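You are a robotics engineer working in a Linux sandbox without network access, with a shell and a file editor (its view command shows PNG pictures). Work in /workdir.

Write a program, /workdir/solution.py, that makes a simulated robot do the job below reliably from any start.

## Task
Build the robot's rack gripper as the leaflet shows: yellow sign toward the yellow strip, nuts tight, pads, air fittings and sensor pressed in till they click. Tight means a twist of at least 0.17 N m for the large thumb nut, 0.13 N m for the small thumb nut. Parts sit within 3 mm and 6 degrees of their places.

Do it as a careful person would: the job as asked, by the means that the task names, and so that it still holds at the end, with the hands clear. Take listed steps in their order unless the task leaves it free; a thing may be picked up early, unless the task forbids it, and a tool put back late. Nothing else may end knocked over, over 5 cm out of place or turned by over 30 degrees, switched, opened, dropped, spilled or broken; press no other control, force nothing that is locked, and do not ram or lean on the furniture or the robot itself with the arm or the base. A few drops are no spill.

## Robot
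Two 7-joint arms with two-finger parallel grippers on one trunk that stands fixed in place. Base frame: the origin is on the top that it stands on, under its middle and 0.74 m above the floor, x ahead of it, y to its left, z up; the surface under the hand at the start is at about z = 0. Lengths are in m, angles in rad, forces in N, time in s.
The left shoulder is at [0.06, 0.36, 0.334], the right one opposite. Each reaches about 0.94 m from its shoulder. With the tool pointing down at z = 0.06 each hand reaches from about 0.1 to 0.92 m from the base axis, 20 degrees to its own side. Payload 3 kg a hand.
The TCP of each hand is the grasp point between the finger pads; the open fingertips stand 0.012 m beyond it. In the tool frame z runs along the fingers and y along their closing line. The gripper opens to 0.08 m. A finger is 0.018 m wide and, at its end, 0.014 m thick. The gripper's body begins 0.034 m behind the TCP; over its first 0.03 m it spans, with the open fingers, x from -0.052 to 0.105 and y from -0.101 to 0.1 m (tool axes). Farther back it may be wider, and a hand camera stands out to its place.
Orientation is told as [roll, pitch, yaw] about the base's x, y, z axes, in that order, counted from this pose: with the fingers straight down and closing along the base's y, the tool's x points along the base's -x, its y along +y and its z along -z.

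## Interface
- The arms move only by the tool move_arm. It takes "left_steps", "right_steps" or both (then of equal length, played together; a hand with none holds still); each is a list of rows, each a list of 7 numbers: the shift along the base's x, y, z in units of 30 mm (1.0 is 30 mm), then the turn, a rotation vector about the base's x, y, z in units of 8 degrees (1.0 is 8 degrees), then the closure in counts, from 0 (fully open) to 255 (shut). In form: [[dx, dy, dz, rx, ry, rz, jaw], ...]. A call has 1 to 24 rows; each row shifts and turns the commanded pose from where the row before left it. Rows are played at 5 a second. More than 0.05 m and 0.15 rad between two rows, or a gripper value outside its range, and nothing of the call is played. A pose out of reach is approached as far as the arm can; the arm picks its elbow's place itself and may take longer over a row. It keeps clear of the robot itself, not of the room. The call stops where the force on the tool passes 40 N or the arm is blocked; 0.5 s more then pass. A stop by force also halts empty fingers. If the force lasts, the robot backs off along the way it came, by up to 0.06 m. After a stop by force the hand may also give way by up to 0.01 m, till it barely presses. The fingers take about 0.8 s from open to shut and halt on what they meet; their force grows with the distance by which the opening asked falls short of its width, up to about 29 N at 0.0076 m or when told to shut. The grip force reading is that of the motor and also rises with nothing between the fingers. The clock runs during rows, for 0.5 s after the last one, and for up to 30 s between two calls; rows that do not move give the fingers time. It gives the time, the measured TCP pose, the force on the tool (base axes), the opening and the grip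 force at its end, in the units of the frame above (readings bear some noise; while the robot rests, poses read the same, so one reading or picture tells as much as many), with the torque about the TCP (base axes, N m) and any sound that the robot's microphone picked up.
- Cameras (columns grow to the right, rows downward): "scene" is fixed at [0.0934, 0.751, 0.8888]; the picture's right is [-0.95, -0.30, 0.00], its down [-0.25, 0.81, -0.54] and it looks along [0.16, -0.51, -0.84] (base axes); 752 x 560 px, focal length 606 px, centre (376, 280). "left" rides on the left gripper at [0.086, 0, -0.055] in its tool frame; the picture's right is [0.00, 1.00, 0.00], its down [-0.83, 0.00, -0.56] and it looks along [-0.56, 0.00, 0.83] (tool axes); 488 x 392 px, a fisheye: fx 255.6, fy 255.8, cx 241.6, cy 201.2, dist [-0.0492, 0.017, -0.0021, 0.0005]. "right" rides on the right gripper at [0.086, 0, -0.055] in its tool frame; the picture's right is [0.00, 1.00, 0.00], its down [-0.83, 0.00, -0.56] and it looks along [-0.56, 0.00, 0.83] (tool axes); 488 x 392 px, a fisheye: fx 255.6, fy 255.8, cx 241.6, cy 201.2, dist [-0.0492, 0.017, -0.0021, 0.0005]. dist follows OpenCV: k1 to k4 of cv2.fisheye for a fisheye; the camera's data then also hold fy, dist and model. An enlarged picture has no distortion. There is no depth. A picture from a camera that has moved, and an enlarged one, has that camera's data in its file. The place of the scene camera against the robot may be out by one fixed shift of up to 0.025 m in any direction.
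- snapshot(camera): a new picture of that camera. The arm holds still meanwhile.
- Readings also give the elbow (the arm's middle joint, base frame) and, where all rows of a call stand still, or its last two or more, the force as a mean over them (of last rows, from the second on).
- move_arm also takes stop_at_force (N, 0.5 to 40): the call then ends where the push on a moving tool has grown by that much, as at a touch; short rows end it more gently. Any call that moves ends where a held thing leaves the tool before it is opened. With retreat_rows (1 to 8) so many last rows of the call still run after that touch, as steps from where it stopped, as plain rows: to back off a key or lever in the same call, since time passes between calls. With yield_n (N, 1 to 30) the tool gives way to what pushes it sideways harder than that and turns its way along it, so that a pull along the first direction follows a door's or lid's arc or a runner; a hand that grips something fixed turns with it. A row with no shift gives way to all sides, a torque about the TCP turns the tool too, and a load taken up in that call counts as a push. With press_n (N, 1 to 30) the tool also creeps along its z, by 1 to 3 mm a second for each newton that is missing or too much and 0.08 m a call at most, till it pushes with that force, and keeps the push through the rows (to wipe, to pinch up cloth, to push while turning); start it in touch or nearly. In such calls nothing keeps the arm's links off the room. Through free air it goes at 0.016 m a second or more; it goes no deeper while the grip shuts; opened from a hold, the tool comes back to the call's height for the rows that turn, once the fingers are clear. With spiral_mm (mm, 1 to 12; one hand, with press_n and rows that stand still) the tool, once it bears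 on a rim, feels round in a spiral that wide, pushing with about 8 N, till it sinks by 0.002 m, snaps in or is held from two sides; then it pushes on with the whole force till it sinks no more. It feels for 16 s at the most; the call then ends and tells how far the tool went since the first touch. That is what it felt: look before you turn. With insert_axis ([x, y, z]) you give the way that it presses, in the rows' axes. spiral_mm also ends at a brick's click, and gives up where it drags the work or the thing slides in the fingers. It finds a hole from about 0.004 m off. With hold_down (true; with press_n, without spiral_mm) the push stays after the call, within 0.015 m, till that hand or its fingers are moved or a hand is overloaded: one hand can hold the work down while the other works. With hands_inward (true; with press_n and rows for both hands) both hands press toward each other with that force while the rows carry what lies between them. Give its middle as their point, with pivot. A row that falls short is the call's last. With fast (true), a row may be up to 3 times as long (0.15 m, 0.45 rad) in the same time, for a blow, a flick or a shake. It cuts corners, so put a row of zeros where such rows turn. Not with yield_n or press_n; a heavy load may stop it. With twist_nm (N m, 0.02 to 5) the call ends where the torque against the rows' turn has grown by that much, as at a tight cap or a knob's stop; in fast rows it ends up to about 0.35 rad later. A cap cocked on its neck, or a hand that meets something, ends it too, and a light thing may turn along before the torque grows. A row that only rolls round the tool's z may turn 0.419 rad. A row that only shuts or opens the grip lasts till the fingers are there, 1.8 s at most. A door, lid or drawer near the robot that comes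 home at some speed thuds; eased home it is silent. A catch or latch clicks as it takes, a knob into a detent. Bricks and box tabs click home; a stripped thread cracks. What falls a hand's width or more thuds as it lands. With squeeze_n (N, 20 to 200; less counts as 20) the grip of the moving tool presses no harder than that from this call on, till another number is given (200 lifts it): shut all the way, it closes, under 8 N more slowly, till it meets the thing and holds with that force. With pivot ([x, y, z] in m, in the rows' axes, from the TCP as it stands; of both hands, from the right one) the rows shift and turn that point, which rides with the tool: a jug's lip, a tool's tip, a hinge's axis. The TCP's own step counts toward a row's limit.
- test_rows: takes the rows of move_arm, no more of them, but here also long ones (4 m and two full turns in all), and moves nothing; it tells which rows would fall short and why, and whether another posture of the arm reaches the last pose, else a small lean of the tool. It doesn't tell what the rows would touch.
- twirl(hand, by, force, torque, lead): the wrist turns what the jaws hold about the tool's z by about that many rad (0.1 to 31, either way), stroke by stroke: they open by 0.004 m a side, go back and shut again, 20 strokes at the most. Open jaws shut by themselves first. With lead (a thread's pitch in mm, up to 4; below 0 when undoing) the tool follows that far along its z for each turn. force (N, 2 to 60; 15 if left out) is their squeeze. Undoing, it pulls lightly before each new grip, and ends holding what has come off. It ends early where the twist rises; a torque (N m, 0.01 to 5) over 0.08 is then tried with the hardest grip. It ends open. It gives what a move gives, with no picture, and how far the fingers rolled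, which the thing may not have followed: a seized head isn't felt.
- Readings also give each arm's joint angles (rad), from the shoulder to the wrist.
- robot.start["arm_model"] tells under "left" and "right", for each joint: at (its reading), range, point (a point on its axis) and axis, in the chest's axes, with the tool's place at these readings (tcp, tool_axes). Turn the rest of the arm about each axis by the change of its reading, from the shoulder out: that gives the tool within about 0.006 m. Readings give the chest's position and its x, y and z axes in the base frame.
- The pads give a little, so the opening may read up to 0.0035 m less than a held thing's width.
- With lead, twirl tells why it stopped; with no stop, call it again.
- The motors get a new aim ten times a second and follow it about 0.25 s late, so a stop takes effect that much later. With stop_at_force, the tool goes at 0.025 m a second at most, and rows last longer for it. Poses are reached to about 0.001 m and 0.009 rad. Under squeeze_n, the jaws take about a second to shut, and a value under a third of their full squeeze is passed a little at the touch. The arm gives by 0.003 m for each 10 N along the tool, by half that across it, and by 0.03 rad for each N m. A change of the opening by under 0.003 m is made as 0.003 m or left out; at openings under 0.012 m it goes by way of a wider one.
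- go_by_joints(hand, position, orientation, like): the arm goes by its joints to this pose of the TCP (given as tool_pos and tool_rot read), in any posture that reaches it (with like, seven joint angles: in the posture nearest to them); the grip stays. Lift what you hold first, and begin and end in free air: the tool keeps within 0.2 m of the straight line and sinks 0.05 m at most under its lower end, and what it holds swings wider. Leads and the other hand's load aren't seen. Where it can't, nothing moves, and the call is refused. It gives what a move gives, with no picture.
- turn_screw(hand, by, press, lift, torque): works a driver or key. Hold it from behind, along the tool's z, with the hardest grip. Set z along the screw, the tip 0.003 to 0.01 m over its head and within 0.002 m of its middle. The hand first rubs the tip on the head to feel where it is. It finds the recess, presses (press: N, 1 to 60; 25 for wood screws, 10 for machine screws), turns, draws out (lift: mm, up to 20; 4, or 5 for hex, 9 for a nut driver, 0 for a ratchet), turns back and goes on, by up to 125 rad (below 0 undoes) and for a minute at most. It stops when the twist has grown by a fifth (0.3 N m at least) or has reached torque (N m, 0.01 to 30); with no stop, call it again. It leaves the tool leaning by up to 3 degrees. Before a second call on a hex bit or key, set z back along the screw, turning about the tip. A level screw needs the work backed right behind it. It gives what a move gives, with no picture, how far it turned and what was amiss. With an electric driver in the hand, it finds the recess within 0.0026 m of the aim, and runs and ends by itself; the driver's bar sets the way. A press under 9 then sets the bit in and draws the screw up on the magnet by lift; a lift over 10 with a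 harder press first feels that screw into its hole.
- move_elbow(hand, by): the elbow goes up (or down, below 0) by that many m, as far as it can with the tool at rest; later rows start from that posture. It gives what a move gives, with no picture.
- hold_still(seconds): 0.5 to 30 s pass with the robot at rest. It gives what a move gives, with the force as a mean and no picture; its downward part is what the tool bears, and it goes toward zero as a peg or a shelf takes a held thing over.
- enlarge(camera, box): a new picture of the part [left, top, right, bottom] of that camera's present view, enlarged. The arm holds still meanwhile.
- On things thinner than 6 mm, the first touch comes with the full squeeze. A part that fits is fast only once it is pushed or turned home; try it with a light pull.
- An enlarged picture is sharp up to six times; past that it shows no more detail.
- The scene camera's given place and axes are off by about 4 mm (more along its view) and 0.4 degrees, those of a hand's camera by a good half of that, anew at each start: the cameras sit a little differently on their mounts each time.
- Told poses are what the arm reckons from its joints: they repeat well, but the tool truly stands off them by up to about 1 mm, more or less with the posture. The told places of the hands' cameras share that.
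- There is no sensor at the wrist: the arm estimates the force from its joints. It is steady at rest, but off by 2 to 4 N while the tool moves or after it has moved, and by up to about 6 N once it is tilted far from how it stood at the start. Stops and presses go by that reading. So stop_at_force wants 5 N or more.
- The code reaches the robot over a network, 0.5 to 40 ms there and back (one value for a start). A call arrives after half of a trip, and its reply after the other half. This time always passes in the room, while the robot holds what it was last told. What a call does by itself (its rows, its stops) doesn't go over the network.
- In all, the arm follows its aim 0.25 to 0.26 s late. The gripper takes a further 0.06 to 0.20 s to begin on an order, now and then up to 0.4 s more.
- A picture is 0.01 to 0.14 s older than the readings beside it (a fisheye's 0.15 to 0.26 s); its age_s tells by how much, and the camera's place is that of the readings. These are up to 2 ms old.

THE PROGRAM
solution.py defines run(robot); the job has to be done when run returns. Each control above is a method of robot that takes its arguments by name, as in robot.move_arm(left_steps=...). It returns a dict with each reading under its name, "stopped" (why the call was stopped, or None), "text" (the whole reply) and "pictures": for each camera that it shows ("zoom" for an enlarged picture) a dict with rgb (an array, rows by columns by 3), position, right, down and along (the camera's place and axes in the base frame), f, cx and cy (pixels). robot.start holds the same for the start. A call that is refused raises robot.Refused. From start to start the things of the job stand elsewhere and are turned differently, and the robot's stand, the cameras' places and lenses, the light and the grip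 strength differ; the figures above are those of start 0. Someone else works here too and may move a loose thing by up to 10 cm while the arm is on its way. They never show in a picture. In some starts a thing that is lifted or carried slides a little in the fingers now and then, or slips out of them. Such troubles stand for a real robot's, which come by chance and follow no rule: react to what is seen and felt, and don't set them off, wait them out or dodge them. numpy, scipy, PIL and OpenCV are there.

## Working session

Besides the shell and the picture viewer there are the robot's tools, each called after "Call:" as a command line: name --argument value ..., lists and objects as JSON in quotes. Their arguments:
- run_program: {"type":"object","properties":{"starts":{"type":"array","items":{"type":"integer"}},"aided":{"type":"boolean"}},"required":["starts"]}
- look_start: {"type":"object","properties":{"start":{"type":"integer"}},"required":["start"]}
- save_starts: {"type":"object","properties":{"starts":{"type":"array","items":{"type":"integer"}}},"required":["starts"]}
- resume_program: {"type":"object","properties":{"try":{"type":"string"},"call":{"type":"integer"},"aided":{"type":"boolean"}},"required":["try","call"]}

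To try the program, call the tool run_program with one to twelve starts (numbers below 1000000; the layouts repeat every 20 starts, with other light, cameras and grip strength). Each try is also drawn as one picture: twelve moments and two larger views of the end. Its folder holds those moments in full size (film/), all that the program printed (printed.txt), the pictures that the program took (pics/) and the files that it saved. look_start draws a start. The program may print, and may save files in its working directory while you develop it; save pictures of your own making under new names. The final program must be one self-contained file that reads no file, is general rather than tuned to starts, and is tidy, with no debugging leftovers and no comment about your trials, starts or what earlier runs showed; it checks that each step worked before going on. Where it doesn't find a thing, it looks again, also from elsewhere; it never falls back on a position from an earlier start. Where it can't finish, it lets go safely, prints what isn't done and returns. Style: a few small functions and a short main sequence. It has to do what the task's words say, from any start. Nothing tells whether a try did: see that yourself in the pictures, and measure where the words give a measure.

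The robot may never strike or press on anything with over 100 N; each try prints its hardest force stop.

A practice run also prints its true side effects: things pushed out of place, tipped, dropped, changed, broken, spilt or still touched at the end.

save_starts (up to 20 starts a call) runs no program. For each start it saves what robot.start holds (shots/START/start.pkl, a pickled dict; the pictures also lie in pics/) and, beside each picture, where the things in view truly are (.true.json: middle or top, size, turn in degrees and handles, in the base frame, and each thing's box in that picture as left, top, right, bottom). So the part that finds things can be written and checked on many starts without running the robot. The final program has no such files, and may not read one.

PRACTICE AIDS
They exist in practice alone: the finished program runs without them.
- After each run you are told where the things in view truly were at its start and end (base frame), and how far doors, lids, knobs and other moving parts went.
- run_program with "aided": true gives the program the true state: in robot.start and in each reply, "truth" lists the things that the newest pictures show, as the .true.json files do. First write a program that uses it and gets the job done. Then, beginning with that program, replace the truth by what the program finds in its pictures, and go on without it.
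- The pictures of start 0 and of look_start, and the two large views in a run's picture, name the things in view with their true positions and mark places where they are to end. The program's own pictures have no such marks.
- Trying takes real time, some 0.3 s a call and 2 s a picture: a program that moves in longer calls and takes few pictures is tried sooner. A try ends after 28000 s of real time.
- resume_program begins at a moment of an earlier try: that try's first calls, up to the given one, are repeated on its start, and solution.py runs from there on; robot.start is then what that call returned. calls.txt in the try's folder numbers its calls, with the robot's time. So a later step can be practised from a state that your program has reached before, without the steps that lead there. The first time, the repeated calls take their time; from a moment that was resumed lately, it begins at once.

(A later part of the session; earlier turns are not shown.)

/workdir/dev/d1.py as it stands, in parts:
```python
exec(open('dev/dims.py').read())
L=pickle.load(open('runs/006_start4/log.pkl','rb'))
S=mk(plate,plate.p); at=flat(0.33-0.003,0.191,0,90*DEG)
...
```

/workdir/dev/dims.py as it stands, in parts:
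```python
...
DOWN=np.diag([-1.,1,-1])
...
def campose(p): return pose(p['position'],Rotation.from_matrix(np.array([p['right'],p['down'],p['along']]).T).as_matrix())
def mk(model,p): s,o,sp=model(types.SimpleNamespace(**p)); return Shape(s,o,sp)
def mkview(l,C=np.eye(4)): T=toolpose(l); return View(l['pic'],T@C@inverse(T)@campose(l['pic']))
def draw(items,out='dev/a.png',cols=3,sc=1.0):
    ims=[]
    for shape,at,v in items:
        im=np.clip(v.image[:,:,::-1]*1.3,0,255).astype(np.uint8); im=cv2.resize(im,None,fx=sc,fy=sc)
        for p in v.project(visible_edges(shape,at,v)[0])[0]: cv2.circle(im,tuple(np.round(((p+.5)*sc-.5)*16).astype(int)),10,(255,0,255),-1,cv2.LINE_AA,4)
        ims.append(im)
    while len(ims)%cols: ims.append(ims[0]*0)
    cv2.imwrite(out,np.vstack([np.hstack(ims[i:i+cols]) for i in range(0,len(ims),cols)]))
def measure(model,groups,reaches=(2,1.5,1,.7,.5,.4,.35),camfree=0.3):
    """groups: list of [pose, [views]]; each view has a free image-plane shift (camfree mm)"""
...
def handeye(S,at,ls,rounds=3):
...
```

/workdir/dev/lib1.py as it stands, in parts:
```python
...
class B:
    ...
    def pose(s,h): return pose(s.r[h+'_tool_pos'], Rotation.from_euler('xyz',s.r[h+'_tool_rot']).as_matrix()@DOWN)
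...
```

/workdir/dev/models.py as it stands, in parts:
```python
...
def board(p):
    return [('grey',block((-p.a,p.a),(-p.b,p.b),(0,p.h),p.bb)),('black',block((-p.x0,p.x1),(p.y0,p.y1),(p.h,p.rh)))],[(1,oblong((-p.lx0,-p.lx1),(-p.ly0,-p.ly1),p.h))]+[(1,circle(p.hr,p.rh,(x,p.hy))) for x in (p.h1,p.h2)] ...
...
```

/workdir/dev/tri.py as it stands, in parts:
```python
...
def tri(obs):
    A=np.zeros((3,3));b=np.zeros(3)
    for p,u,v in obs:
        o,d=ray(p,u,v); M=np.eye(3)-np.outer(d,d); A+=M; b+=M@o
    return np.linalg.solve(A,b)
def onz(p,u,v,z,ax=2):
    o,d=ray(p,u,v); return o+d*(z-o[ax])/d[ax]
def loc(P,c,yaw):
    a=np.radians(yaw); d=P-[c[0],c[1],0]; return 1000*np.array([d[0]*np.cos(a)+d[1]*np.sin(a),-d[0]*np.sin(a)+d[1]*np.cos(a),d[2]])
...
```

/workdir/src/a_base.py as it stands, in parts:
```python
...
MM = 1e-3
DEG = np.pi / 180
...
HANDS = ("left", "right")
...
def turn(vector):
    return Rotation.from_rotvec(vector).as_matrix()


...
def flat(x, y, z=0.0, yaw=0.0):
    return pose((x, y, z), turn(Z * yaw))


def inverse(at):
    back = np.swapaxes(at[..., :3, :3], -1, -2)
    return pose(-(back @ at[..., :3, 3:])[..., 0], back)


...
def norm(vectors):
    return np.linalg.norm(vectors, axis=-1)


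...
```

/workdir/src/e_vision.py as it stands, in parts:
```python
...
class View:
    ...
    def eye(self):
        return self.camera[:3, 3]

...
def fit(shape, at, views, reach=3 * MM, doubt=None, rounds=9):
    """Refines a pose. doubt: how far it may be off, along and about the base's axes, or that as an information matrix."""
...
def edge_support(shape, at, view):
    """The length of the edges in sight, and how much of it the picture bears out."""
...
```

View /workdir/dev/a.png

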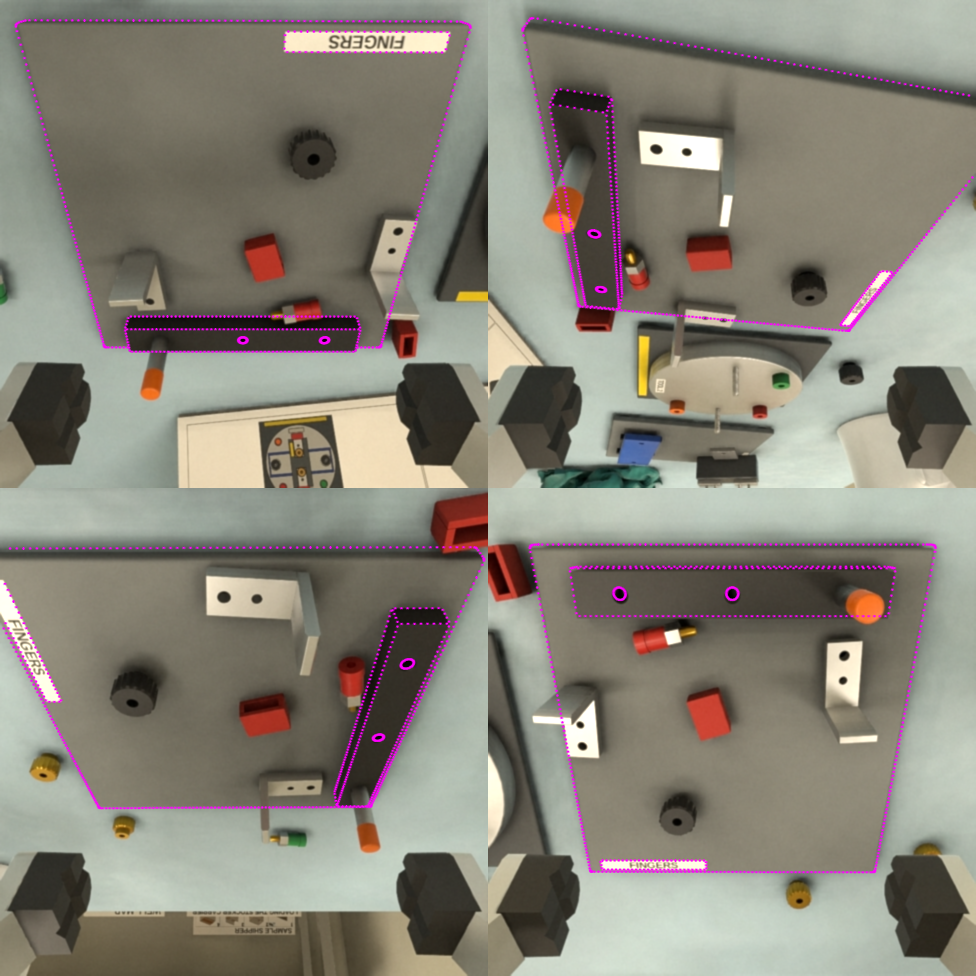

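```bash
cd /workdir; cat > dev/d2.py <<'E'
exec(open('dev/dims.py').read())
L=pickle.load(open('runs/006_start4/log.pkl','rb'))
board.p.update(x0=85,x1=85,y0=80,y1=104,lx0=100,lx1=20,ly0=112,ly1=102.6,hr=3.2); board.fix+=['a','b']
S=mk(board,board.p); at=flat(0.352,-0.04,0,-90*DEG)
ls=[L[i] for i in (38,49,60,72)]
C,at=handeye(S,at,ls)
g=[[at,[mkview(l,C) for l in ls]]]; S=measure(board,g,(2,1.5,1,.7))
def vs(c): return [mkview(l,C) for l in L[27:] if norm(np.array(l['P'])-c)<1e-4]
items=[]
def start(model,c,Rs):
    S=mk(model,model.p); views=vs(c); best=[]
    for R in Rs:
        a=fit(S,pose(c-R@S.middle,R),views,3*MM); s=np.sum([edge_support(S,a,v) for v in views],0); best.append((s[1]-0.4*s[0],s[1]/s[0],a))
    best.sort(key=lambda b:-b[0]); print(model.__name__,[(round(b[0],3),round(b[1],2)) for b in best[:4]])
    return [best[0][2],views]
def Rs(tilt): return [turn(Z*y*DEG)@turn(X*tilt*DEG) for y in range(0,360,15)]
for model,its in [(finger,[((.395,-.106,.035),[turn(Z*94*DEG)]),((.366,.055,.035),[turn(Z*-93*DEG)])]),
   (large,[((.299,-.003,.02),[np.eye(3)])]),
   (small,[((.213,-.093,.008),[np.eye(3)]),((.249,-.192,.008),[turn(X*np.pi)])]),
   (pad,[((.373,-.026,.018),Rs(90)),((.455,.086,.01),Rs(180)[:12])]),
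   (fitting,[((.402,-.217,.007),Rs(91)),((.421,-.002,.018),Rs(91))]),
   (sensor,[((.444,-.1,.047),[np.eye(3)])])]:
    g=[start(model,np.array(c),R) for c,R in its]
    S=measure(model,g,(1.5,1,1,.7,.5,.4,.35),camfree=.5)
    items+=[(S,g[0][0],g[0][1][0]),(S,g[-1][0],g[-1][1][1])]
draw(items,cols=4,sc=0.9)
E
export OPENBLAS_NUM_THREADS=1; time python3 dev/d2.py
```

```text
C [ 0.14  0.84 -3.06] [0.08 0.25 0.57] plate [351.46 -40.25   0.44] [  0.04  -0.06 -90.59]
[[-0.17 -0.03  0.59  0.07 -0.02  0.32]
 [ 0.11  0.08 -0.37 -0.13 -0.09 -0.04]
 [ 0.12 -0.02  0.22  0.04 -0.15 -0.32]
 [-0.06 -0.03 -0.45  0.01  0.26  0.04]]
board h=11.76(0.25) x0=84.68(0.13) x1=84.59(0.12) y0=80.10(0.05) y1=104.01(0.05) rh=24.96(0.25) lx0=100.11(0.18) lx1=20.11(0.17) ly0=111.99(0.08) ly1=102.58(0.08) hr=3.14(0.08) hy=91.51(0.11) h1=0.15(0.16) h2=-59.21(0.18)
  pose [351.43 -40.26  -0.38] [  0.09  -0.07 -90.58]
finger [(np.float64(0.293), np.float64(0.63))]
finger [(np.float64(0.24), np.float64(0.57))]
finger a=9.83(0.01) u=16.53(0.05) e=22.34(0.06) k=43.21(0.16) tx=0.29(0.04) ty=1.11(0.02) h=46.78(0.07) f=7.74(0.03) r1=3.05(0.02) y1=15.12(0.03) r2=2.46(0.02) y2=-0.30(0.04)
  pose [ 393.28 -105.92   13.24] [-0.03  0.07 92.91]
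  pose [366.88  53.64  13.04] [  0.03   0.   -94.1 ]
large [(np.float64(0.096), np.float64(0.63))]
large br=7.05(0.39) bz=4.89(0.38) R=12.14(0.03) h=17.64(0.38) hr=3.24(0.03)
  pose [299.94  -3.08  13.23] [ 0.05 -0.54  4.99]
small [(np.float64(0.103), np.float64(0.69))]
small [(np.float64(-0.037), np.float64(0.32))]
small br=6.45(0.06) bz=4.79(0.11) R=9.55(0.03) h=15.73(0.09) hr=2.69(0.04)
  pose [213.7  -91.19   2.06] [-0.25 -0.23 -6.23]
  pose [ 248.15 -191.34   16.09] [-176.95   -2.24   -5.97]
pad [(np.float64(0.111), np.float64(0.56)), (np.float64(0.079), np.float64(0.51)), (np.float64(0.069), np.float64(0.5)), (np.float64(0.021), np.float64(0.43))]
pad [(np.float64(-0.061), np.float64(0.32)), (np.float64(-0.082), np.float64(0.29)), (np.float64(-0.113), np.float64(0.24)), (np.float64(-0.126), np.float64(0.23))]
pad a=13.30(0.02) b=6.22(0.03) h=19.84(0.06) sa=10.37(0.07) sb=3.25(0.07)
  pose [369.79 -16.95  18.96] [88.28 -0.09 15.8 ]
  pose [455.55  84.98  20.19] [177.93   0.59   2.15]
fitting [(np.float64(0.009), np.float64(0.42)), (np.float64(0.002), np.float64(0.4)), (np.float64(-0.056), np.float64(0.29)), (np.float64(-0.065), np.float64(0.28))]
fitting [(np.float64(0.211), np.float64(0.69)), (np.float64(-0.027), np.float64(0.36)), (np.float64(-0.074), np.float64(0.3)), (np.float64(-0.083), np.float64(0.29))]
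fitting tr=2.92(0.03) tc=0.77(0.07) z1=8.85(0.07) hr=6.97(0.02) z2=16.66(0.07) r=6.15(0.02) z3=28.66(0.08) R=6.81(0.02) h=34.60(0.08)
  pose [ 382.95 -213.37    9.16] [92.68 -7.82 78.65]
  pose [424.16 -20.83  19.83] [  90.86   -0.16 -168.07]Traceback (most recent call last):
  File "/workdir/dev/d2.py", line 23, in <module>
    g=[start(model,np.array(c),R) for c,R in its]
       ~~~~~^^^^^^^^^^^^^^^^^^^^^
  File "/workdir/dev/d2.py", line 13, in start
    a=fit(S,pose(c-R@S.middle,R),views,3*MM); s=np.sum([edge_support(S,a,v) for v in views],0); best.append((s[1]-0.4*s[0],s[1]/s[0],a))
  File "<string>", line 295, in fit
ValueError: not enough values to unpack (expected 2, got 0)

real	0m10.135s
user	0m9.787s
sys	0m0.332s
```

View /workdir/dev/a.png

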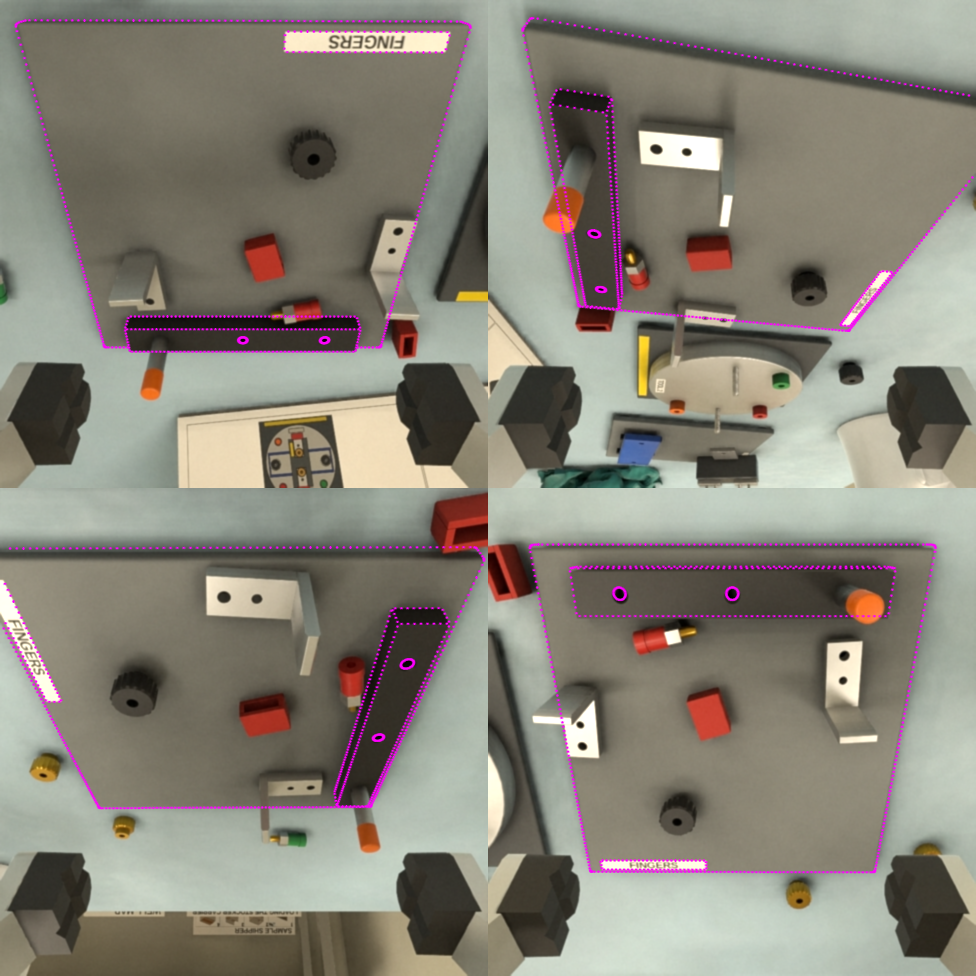

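```bash
cd /workdir; df -h . | tail -1; cat > dev/d3.py <<'E'
exec(open('dev/dims.py').read())
for s in range(0,20,3):
    d=pickle.load(open(f'shots/{s}/start.pkl','rb'))
    for h in HANDS:
        T=pose(d[h+'_tool_pos'], Rotation.from_euler('xyz',d[h+'_tool_rot']).as_matrix()@DOWN); c=inverse(T)@campose(d['pictures'][h]); p=d['pictures'][h]
        print(s,h,c[:3,3]*1000,np.round(c[:3,2]*100,1),p['f'],p['cx'],p['cy'],p['dist'][0],p['rgb'].shape)
L=pickle.load(open('runs/006_start4/log.pkl','rb'))
C=pose([0,.5e-3,-1.5e-3])
g=[[flat(.444,-.1,.015),[mkview(l,C) for l in L if l['tag']=='rack sensor']]]
S=measure(sensor,g,(2,2,1.5,1,.7,.5,.4,.35),camfree=.7)
exec(open('dev/tri.py').read().split("if __name__")[0])
L=pickle.load(open('runs/004_start12/log.pkl','rb'))
d=pickle.load(open('shots/12/start.pkl','rb'))['pictures']['scene']
import json
z=json.load(open('runs/003_start12/pics/002_zoom.json')); z={k:np.array(v) for k,v in z.items()}
for q in [(48,497),(661,506)]: print(loc(onz(z,*q,0.005),(0.641,0.103),-89))
for q in [(-5,47),(727,56)]: print(loc(onz(z,*q,0.265),(0.641,0.103),-89))
E
OPENBLAS_NUM_THREADS=1 python3 dev/d3.py
```

```text
/dev/vda        252G  1.6G   80G   2% /
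0 left [ 85.3  -0.7 -55.2] [-56.2   0.   82.7] 255.6 241.6 201.2 -0.0492 (392, 488, 3)
0 right [ 85.1  -0.1 -53.8] [-56.2   0.   82.7] 255.6 241.6 201.2 -0.0492 (392, 488, 3)
3 left [ 85.59   0.67 -55.27] [-56.1   0.   82.8] 255.6 241.6 201.2 -0.0492 (392, 488, 3)
3 right [ 85.9   0.2 -54.2] [-56.2   0.1  82.7] 255.6 241.6 201.2 -0.0492 (392, 488, 3)
6 left [ 85.3  -0.7 -55. ] [-56.3  -0.   82.6] 255.6 241.6 201.2 -0.0492 (392, 488, 3)
6 right [ 85.09  -0.13 -53.87] [-56.2  -0.1  82.7] 255.6 241.6 201.2 -0.0492 (392, 488, 3)
9 left [ 85.9   0.5 -55.1] [-56.3  -0.1  82.7] 255.6 241.6 201.2 -0.0492 (392, 488, 3)
9 right [ 86.01   0.19 -53.53] [-56.4  -0.1  82.6] 255.6 241.6 201.2 -0.0492 (392, 488, 3)
12 left [ 85.9   -0.11 -54.8 ] [-56.4  -0.1  82.6] 255.6 241.6 201.2 -0.0492 (392, 488, 3)
12 right [ 85.8   0.  -54. ] [-56.4  -0.1  82.6] 255.6 241.6 201.2 -0.0492 (392, 488, 3)
15 left [ 85.3   0.4 -54.5] [-56.3   0.2  82.7] 255.6 241.6 201.2 -0.0492 (392, 488, 3)
15 right [ 85.6    0.36 -54.3 ] [-56.2   0.1  82.7] 255.6 241.6 201.2 -0.0492 (392, 488, 3)
18 left [ 85.59  -0.5  -54.97] [-56.1  -0.1  82.8] 255.6 241.6 201.2 -0.0492 (392, 488, 3)
18 right [ 85.7  -0.3 -54.1] [-56.2  -0.1  82.7] 255.6 241.6 201.2 -0.0492 (392, 488, 3)
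sensor r=5.90(0.02) z2=38.64(0.15) R=6.34(0.03) c=1.60(0.18)
  pose [442.49 -99.71  16.73] [-0.11 -0.18 -7.21]
[-203.2 -106.6    5. ]
[ 216.6 -104.6    5. ]
[-204.5   42.8  265. ]
[214.9  45.3 265. ]
```

```bash
cd /workdir && ls -la . src dev && cat src/a_base.py src/b_shape.py
```

```text
.:
total 48
drwxr-xr-x  8 agent agent  4096 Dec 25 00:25 .
drwxr-xr-x 22 root  root   4096 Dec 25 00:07 ..
drwxr-xr-x  2 agent agent  4096 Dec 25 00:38 dev
drwxr-xr-x  2 agent agent  4096 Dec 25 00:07 pics
drwxr-xr-x  7 agent agent  4096 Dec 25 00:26 runs
drwxr-xr-x 22 agent agent  4096 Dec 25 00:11 shots
-rw-r--r--  1 agent agent 10489 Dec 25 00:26 solution.py
drwxr-xr-x  2 agent agent  4096 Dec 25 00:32 src
drwxr-xr-x  3 agent agent  4096 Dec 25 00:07 start0

dev:
total 17672
drwxr-xr-x 2 agent agent    4096 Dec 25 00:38 .
drwxr-xr-x 8 agent agent    4096 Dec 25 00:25 ..
-rw-r--r-- 1 agent agent     278 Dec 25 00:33 C4.pkl
-rw-r--r-- 1 agent agent 1079003 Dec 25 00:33 a.png
-rw-r--r-- 1 agent agent 3809377 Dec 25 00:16 b.png
-rw-r--r-- 1 agent agent  900386 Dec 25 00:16 c.png
-rw-r--r-- 1 agent agent     589 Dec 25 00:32 d1.py
-rw-r--r-- 1 agent agent    1507 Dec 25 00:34 d2.py
-rw-r--r-- 1 agent agent    1042 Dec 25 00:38 d3.py
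-rw-r--r-- 1 agent agent    4746 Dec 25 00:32 dims.py
-rw-r--r-- 1 agent agent    2620 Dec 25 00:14 lib0.py
-rw-r--r-- 1 agent agent    2658 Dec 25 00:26 lib1.py
-rw-r--r-- 1 agent agent     889 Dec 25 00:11 m.py
-rw-r--r-- 1 agent agent     544 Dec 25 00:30 ml.py
-rw-r--r-- 1 agent agent    3628 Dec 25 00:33 models.py
-rw-r--r-- 1 agent agent 2496547 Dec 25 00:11 mont0.png
-rw-r--r-- 1 agent agent 2321291 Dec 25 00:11 mont12.png
-rw-r--r-- 1 agent agent 2436949 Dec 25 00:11 mont16.png
-rw-r--r-- 1 agent agent 2278724 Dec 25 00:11 mont4.png
-rw-r--r-- 1 agent agent 2693266 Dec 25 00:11 mont8.png
-rw-r--r-- 1 agent agent     615 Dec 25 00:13 mt.py
-rw-r--r-- 1 agent agent     859 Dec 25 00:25 tk.py
-rw-r--r-- 1 agent agent    3744 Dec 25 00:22 tri.py

src:
total 32
drwxr-xr-x 2 agent agent 4096 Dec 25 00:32 .
drwxr-xr-x 8 agent agent 4096 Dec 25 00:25 ..
-rw-r--r-- 1 agent agent 2199 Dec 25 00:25 a_base.py
-rw-r--r-- 1 agent agent 5480 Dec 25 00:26 b_shape.py
-rw-r--r-- 1 agent agent 3793 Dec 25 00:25 d_kin.py
-rw-r--r-- 1 agent agent 5878 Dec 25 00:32 e_vision.py
"""Builds the rack gripper: finds each part with the hand cameras, turns it over if need be, and fits it."""
import time

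import cv2
import numpy as np
from scipy import ndimage
from scipy.spatial import ConvexHull
from scipy.spatial.transform import Rotation

MM = 1e-3
DEG = np.pi / 180
X, Y, Z = np.eye(3)
HANDS = ("left", "right")


class Trouble(Exception):
    """A step did not go as planned; it may be tried again."""


# ---------------------------------------------------------------- poses

def turn(vector):
    return Rotation.from_rotvec(vector).as_matrix()


def pose(position=(0, 0, 0), rotation=np.eye(3)):
    position, rotation = np.asarray(position, float), np.asarray(rotation, float)
    out = np.zeros(np.broadcast_shapes(position.shape[:-1], rotation.shape[:-2]) + (4, 4))
    out[..., :3, :3], out[..., :3, 3], out[..., 3, 3] = rotation, position, 1
    return out


def flat(x, y, z=0.0, yaw=0.0):
    return pose((x, y, z), turn(Z * yaw))


def inverse(at):
    back = np.swapaxes(at[..., :3, :3], -1, -2)
    return pose(-(back @ at[..., :3, 3:])[..., 0], back)


def carry(at, points):
    return np.asarray(points) @ np.swapaxes(at[..., :3, :3], -1, -2) + (
        at[..., None, :3, 3] if at.ndim > 2 else at[:3, 3])


def shifted(at, shift):
    return pose(at[..., :3, 3] + shift, at[..., :3, :3])


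def norm(vectors):
    return np.linalg.norm(vectors, axis=-1)


def unit(vectors):
    return vectors / np.maximum(norm(vectors), 1e-12)[..., None]


def dot(a, b):
    return (a * b).sum(-1)


def turn_between(start, end):
    return Rotation.from_matrix(end[..., :3, :3] @ np.swapaxes(start[..., :3, :3], -1, -2)).as_rotvec()


def aligning(start, end):
    """The smallest rotation that takes one unit vector to another."""
    axis = np.cross(start, end)
    if norm(axis) < 1e-9:
        axis = np.cross(start, X if abs(start[0]) < 0.9 else Y)
    return turn(unit(axis) * np.arccos(np.clip(start @ end, -1, 1)))


def heading(vector):
    return np.arctan2(vector[..., 1], vector[..., 0])


def wrap(angle):
    return (angle + np.pi) % (2 * np.pi) - np.pi


def grid(*axes):
    return np.stack(np.meshgrid(*axes, indexing="ij"), -1).reshape(-1, len(axes))


# ---------------------------------------------------------------- shapes (drawn in mm, kept in m)

def block(xs, ys, zs, bevel=0.0):
    """The corners of a box whose edges are rounded off by the bevel."""
    inner = grid(*[(low + bevel, high - bevel) for low, high in (xs, ys, zs)])
    if not bevel:
        return inner
    steps = np.array([step for step in grid(*[(0, 0.5, 1)] * 3) if step.max() == 1])
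    outward = np.sign(inner - inner.mean(0))
    return (inner[:, None] + bevel * outward[:, None] * unit(steps)).reshape(-1, 3)


def circle(radius, z, at=(0, 0), sides=32):
    angles = np.arange(sides) * 2 * np.pi / sides
    return np.stack([at[0] + radius * np.cos(angles), at[1] + radius * np.sin(angles), np.full(sides, z)], 1)


def lathe(profile, at=(0, 0), sides=32):
    return np.concatenate([circle(radius, z, at, sides) for radius, z in profile])


def oblong(xs, ys, z):
    return grid(xs, ys, [z])[[0, 2, 3, 1]]


def along_lines(starts, ends, spacing):
    """Evenly spread points on some line pieces: the points, their piece and the length that each stands for."""
    lengths = norm(ends - starts)
    counts = np.maximum(1, np.round(lengths / spacing)).astype(int)
    piece = np.repeat(np.arange(len(counts)), counts)
    share = (np.arange(len(piece)) - np.repeat(np.cumsum(counts) - counts, counts) + 0.5) / counts[piece]
    return starts[piece] + share[:, None] * (ends - starts)[piece], piece, (lengths / counts)[piece]


class Shape:
    """Convex solids of some colour, and outlines drawn on their top (+1) or bottom (-1) faces."""

    def __init__(self, solids, outlines=(), spacing=1.0):
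        self.planes, lines, skins, tints = [], [], [], []
        for colour, corners in solids:
            hull = ConvexHull(corners * MM)
            self.planes.append(np.unique(hull.equations.round(6), axis=0))
            lines.append(self.hull_lines(hull))
            skins.append(self.hull_skin(hull, 2 * spacing * MM))
            tints += [colour] * len(skins[-1])
        for side, corners in outlines:
            normals = np.tile(side * Z, (len(corners), 1))
            lines.append(np.stack([corners * MM, np.roll(corners, 1, 0) * MM, normals, normals], 1))
        lines, skin = np.concatenate(lines), np.concatenate(skins)
        points, piece, lengths = along_lines(lines[:, 0], lines[:, 1], spacing * MM)
        bare = self.distance(points) > -0.05 * MM
        self.edge, self.length, lines = points[bare], lengths[bare], lines[piece[bare]]
        self.tangent, self.faces = unit(lines[:, 1] - lines[:, 0]), lines[:, 2:]
        cosine = dot(lines[:, 2], lines[:, 3])
        self.sharp = (cosine < np.cos(50 * DEG)) | (cosine > 1 - 1e-9)
        bare = self.distance(skin[:, :3] + 0.2 * MM * skin[:, 3:]) > 0
        self.skin, self.normal, self.tint = skin[bare, :3], skin[bare, 3:], np.array(tints)[bare]
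        corners = np.concatenate([corners for _, corners in solids]) * MM
        self.corners = corners[ConvexHull(corners).vertices]
        self.middle = (corners.min(0) + corners.max(0)) / 2
        self.radius = norm(corners - self.middle).max()
        points = np.concatenate([self.edge[self.sharp], self.skin])
        self.cloud = points[np.unique(np.round(points / (2 * spacing * MM)), axis=0, return_index=True)[1]]

    @staticmethod
    def hull_lines(hull):
        face, corner = np.nonzero(hull.neighbors > np.arange(len(hull.neighbors))[:, None])
        ends = [hull.points[hull.simplices[face, (corner + step) % 3]] for step in (1, 2)]
        lines = np.stack([*ends, hull.equations[face, :3], hull.equations[hull.neighbors[face, corner], :3]], 1)
        return lines[dot(lines[:, 2], lines[:, 3]) < np.cos(DEG)]

    @staticmethod
    def hull_skin(hull, spacing):
        triangles = hull.points[hull.simplices]
        areas = np.cumsum(norm(np.cross(triangles[:, 1] - triangles[:, 0], triangles[:, 2] - triangles[:, 0])))
        count = int(areas[-1] / 2 / spacing ** 2) + 1
        face = np.searchsorted(areas, (np.arange(count) + 0.5) / count * areas[-1])
        weights = np.random.default_rng(0).dirichlet((1, 1, 1), count)
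        return np.hstack([(weights[:, :, None] * triangles[face]).sum(1), hull.equations[face, :3]])

    def distance(self, points):
        """About how far the points lie outside the shape (below 0: inside)."""
        return np.min([(points @ planes[:, :3].T + planes[:, 3]).max(-1) for planes in self.planes], axis=0)

    def hides(self, points, eye, margin=-0.1 * MM):
        hidden = np.zeros(len(points), bool)
        for planes in self.planes:
            near = points @ planes[:, :3].T + planes[:, 3] - margin
            slope = planes[:, :3] @ eye + planes[:, 3] - margin - near
            crossing = -near / np.where(abs(slope) < 1e-12, 1e-12, slope)
            enter = np.where(slope < 0, crossing, 0).max(1, initial=0)
            hidden |= enter < np.where(slope >= 0, crossing, 1).min(1, initial=1)
        return hidden

    def edges_from(self, eye):
        """The numbers of the edge points that an eye at this place of the shape's frame sees."""
        facing = dot(self.faces, (eye - self.edge)[:, None]) > 0
        drawn = np.nonzero(np.where(self.sharp, facing.any(1), facing[:, 0] != facing[:, 1]))[0]
        return drawn[~self.hides(self.edge[drawn], eye)]

    def skin_from(self, eye):
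        drawn = np.nonzero(dot(self.normal, unit(eye - self.skin)) > 0.25)[0]
        return drawn[~self.hides(self.skin[drawn], eye)]
```

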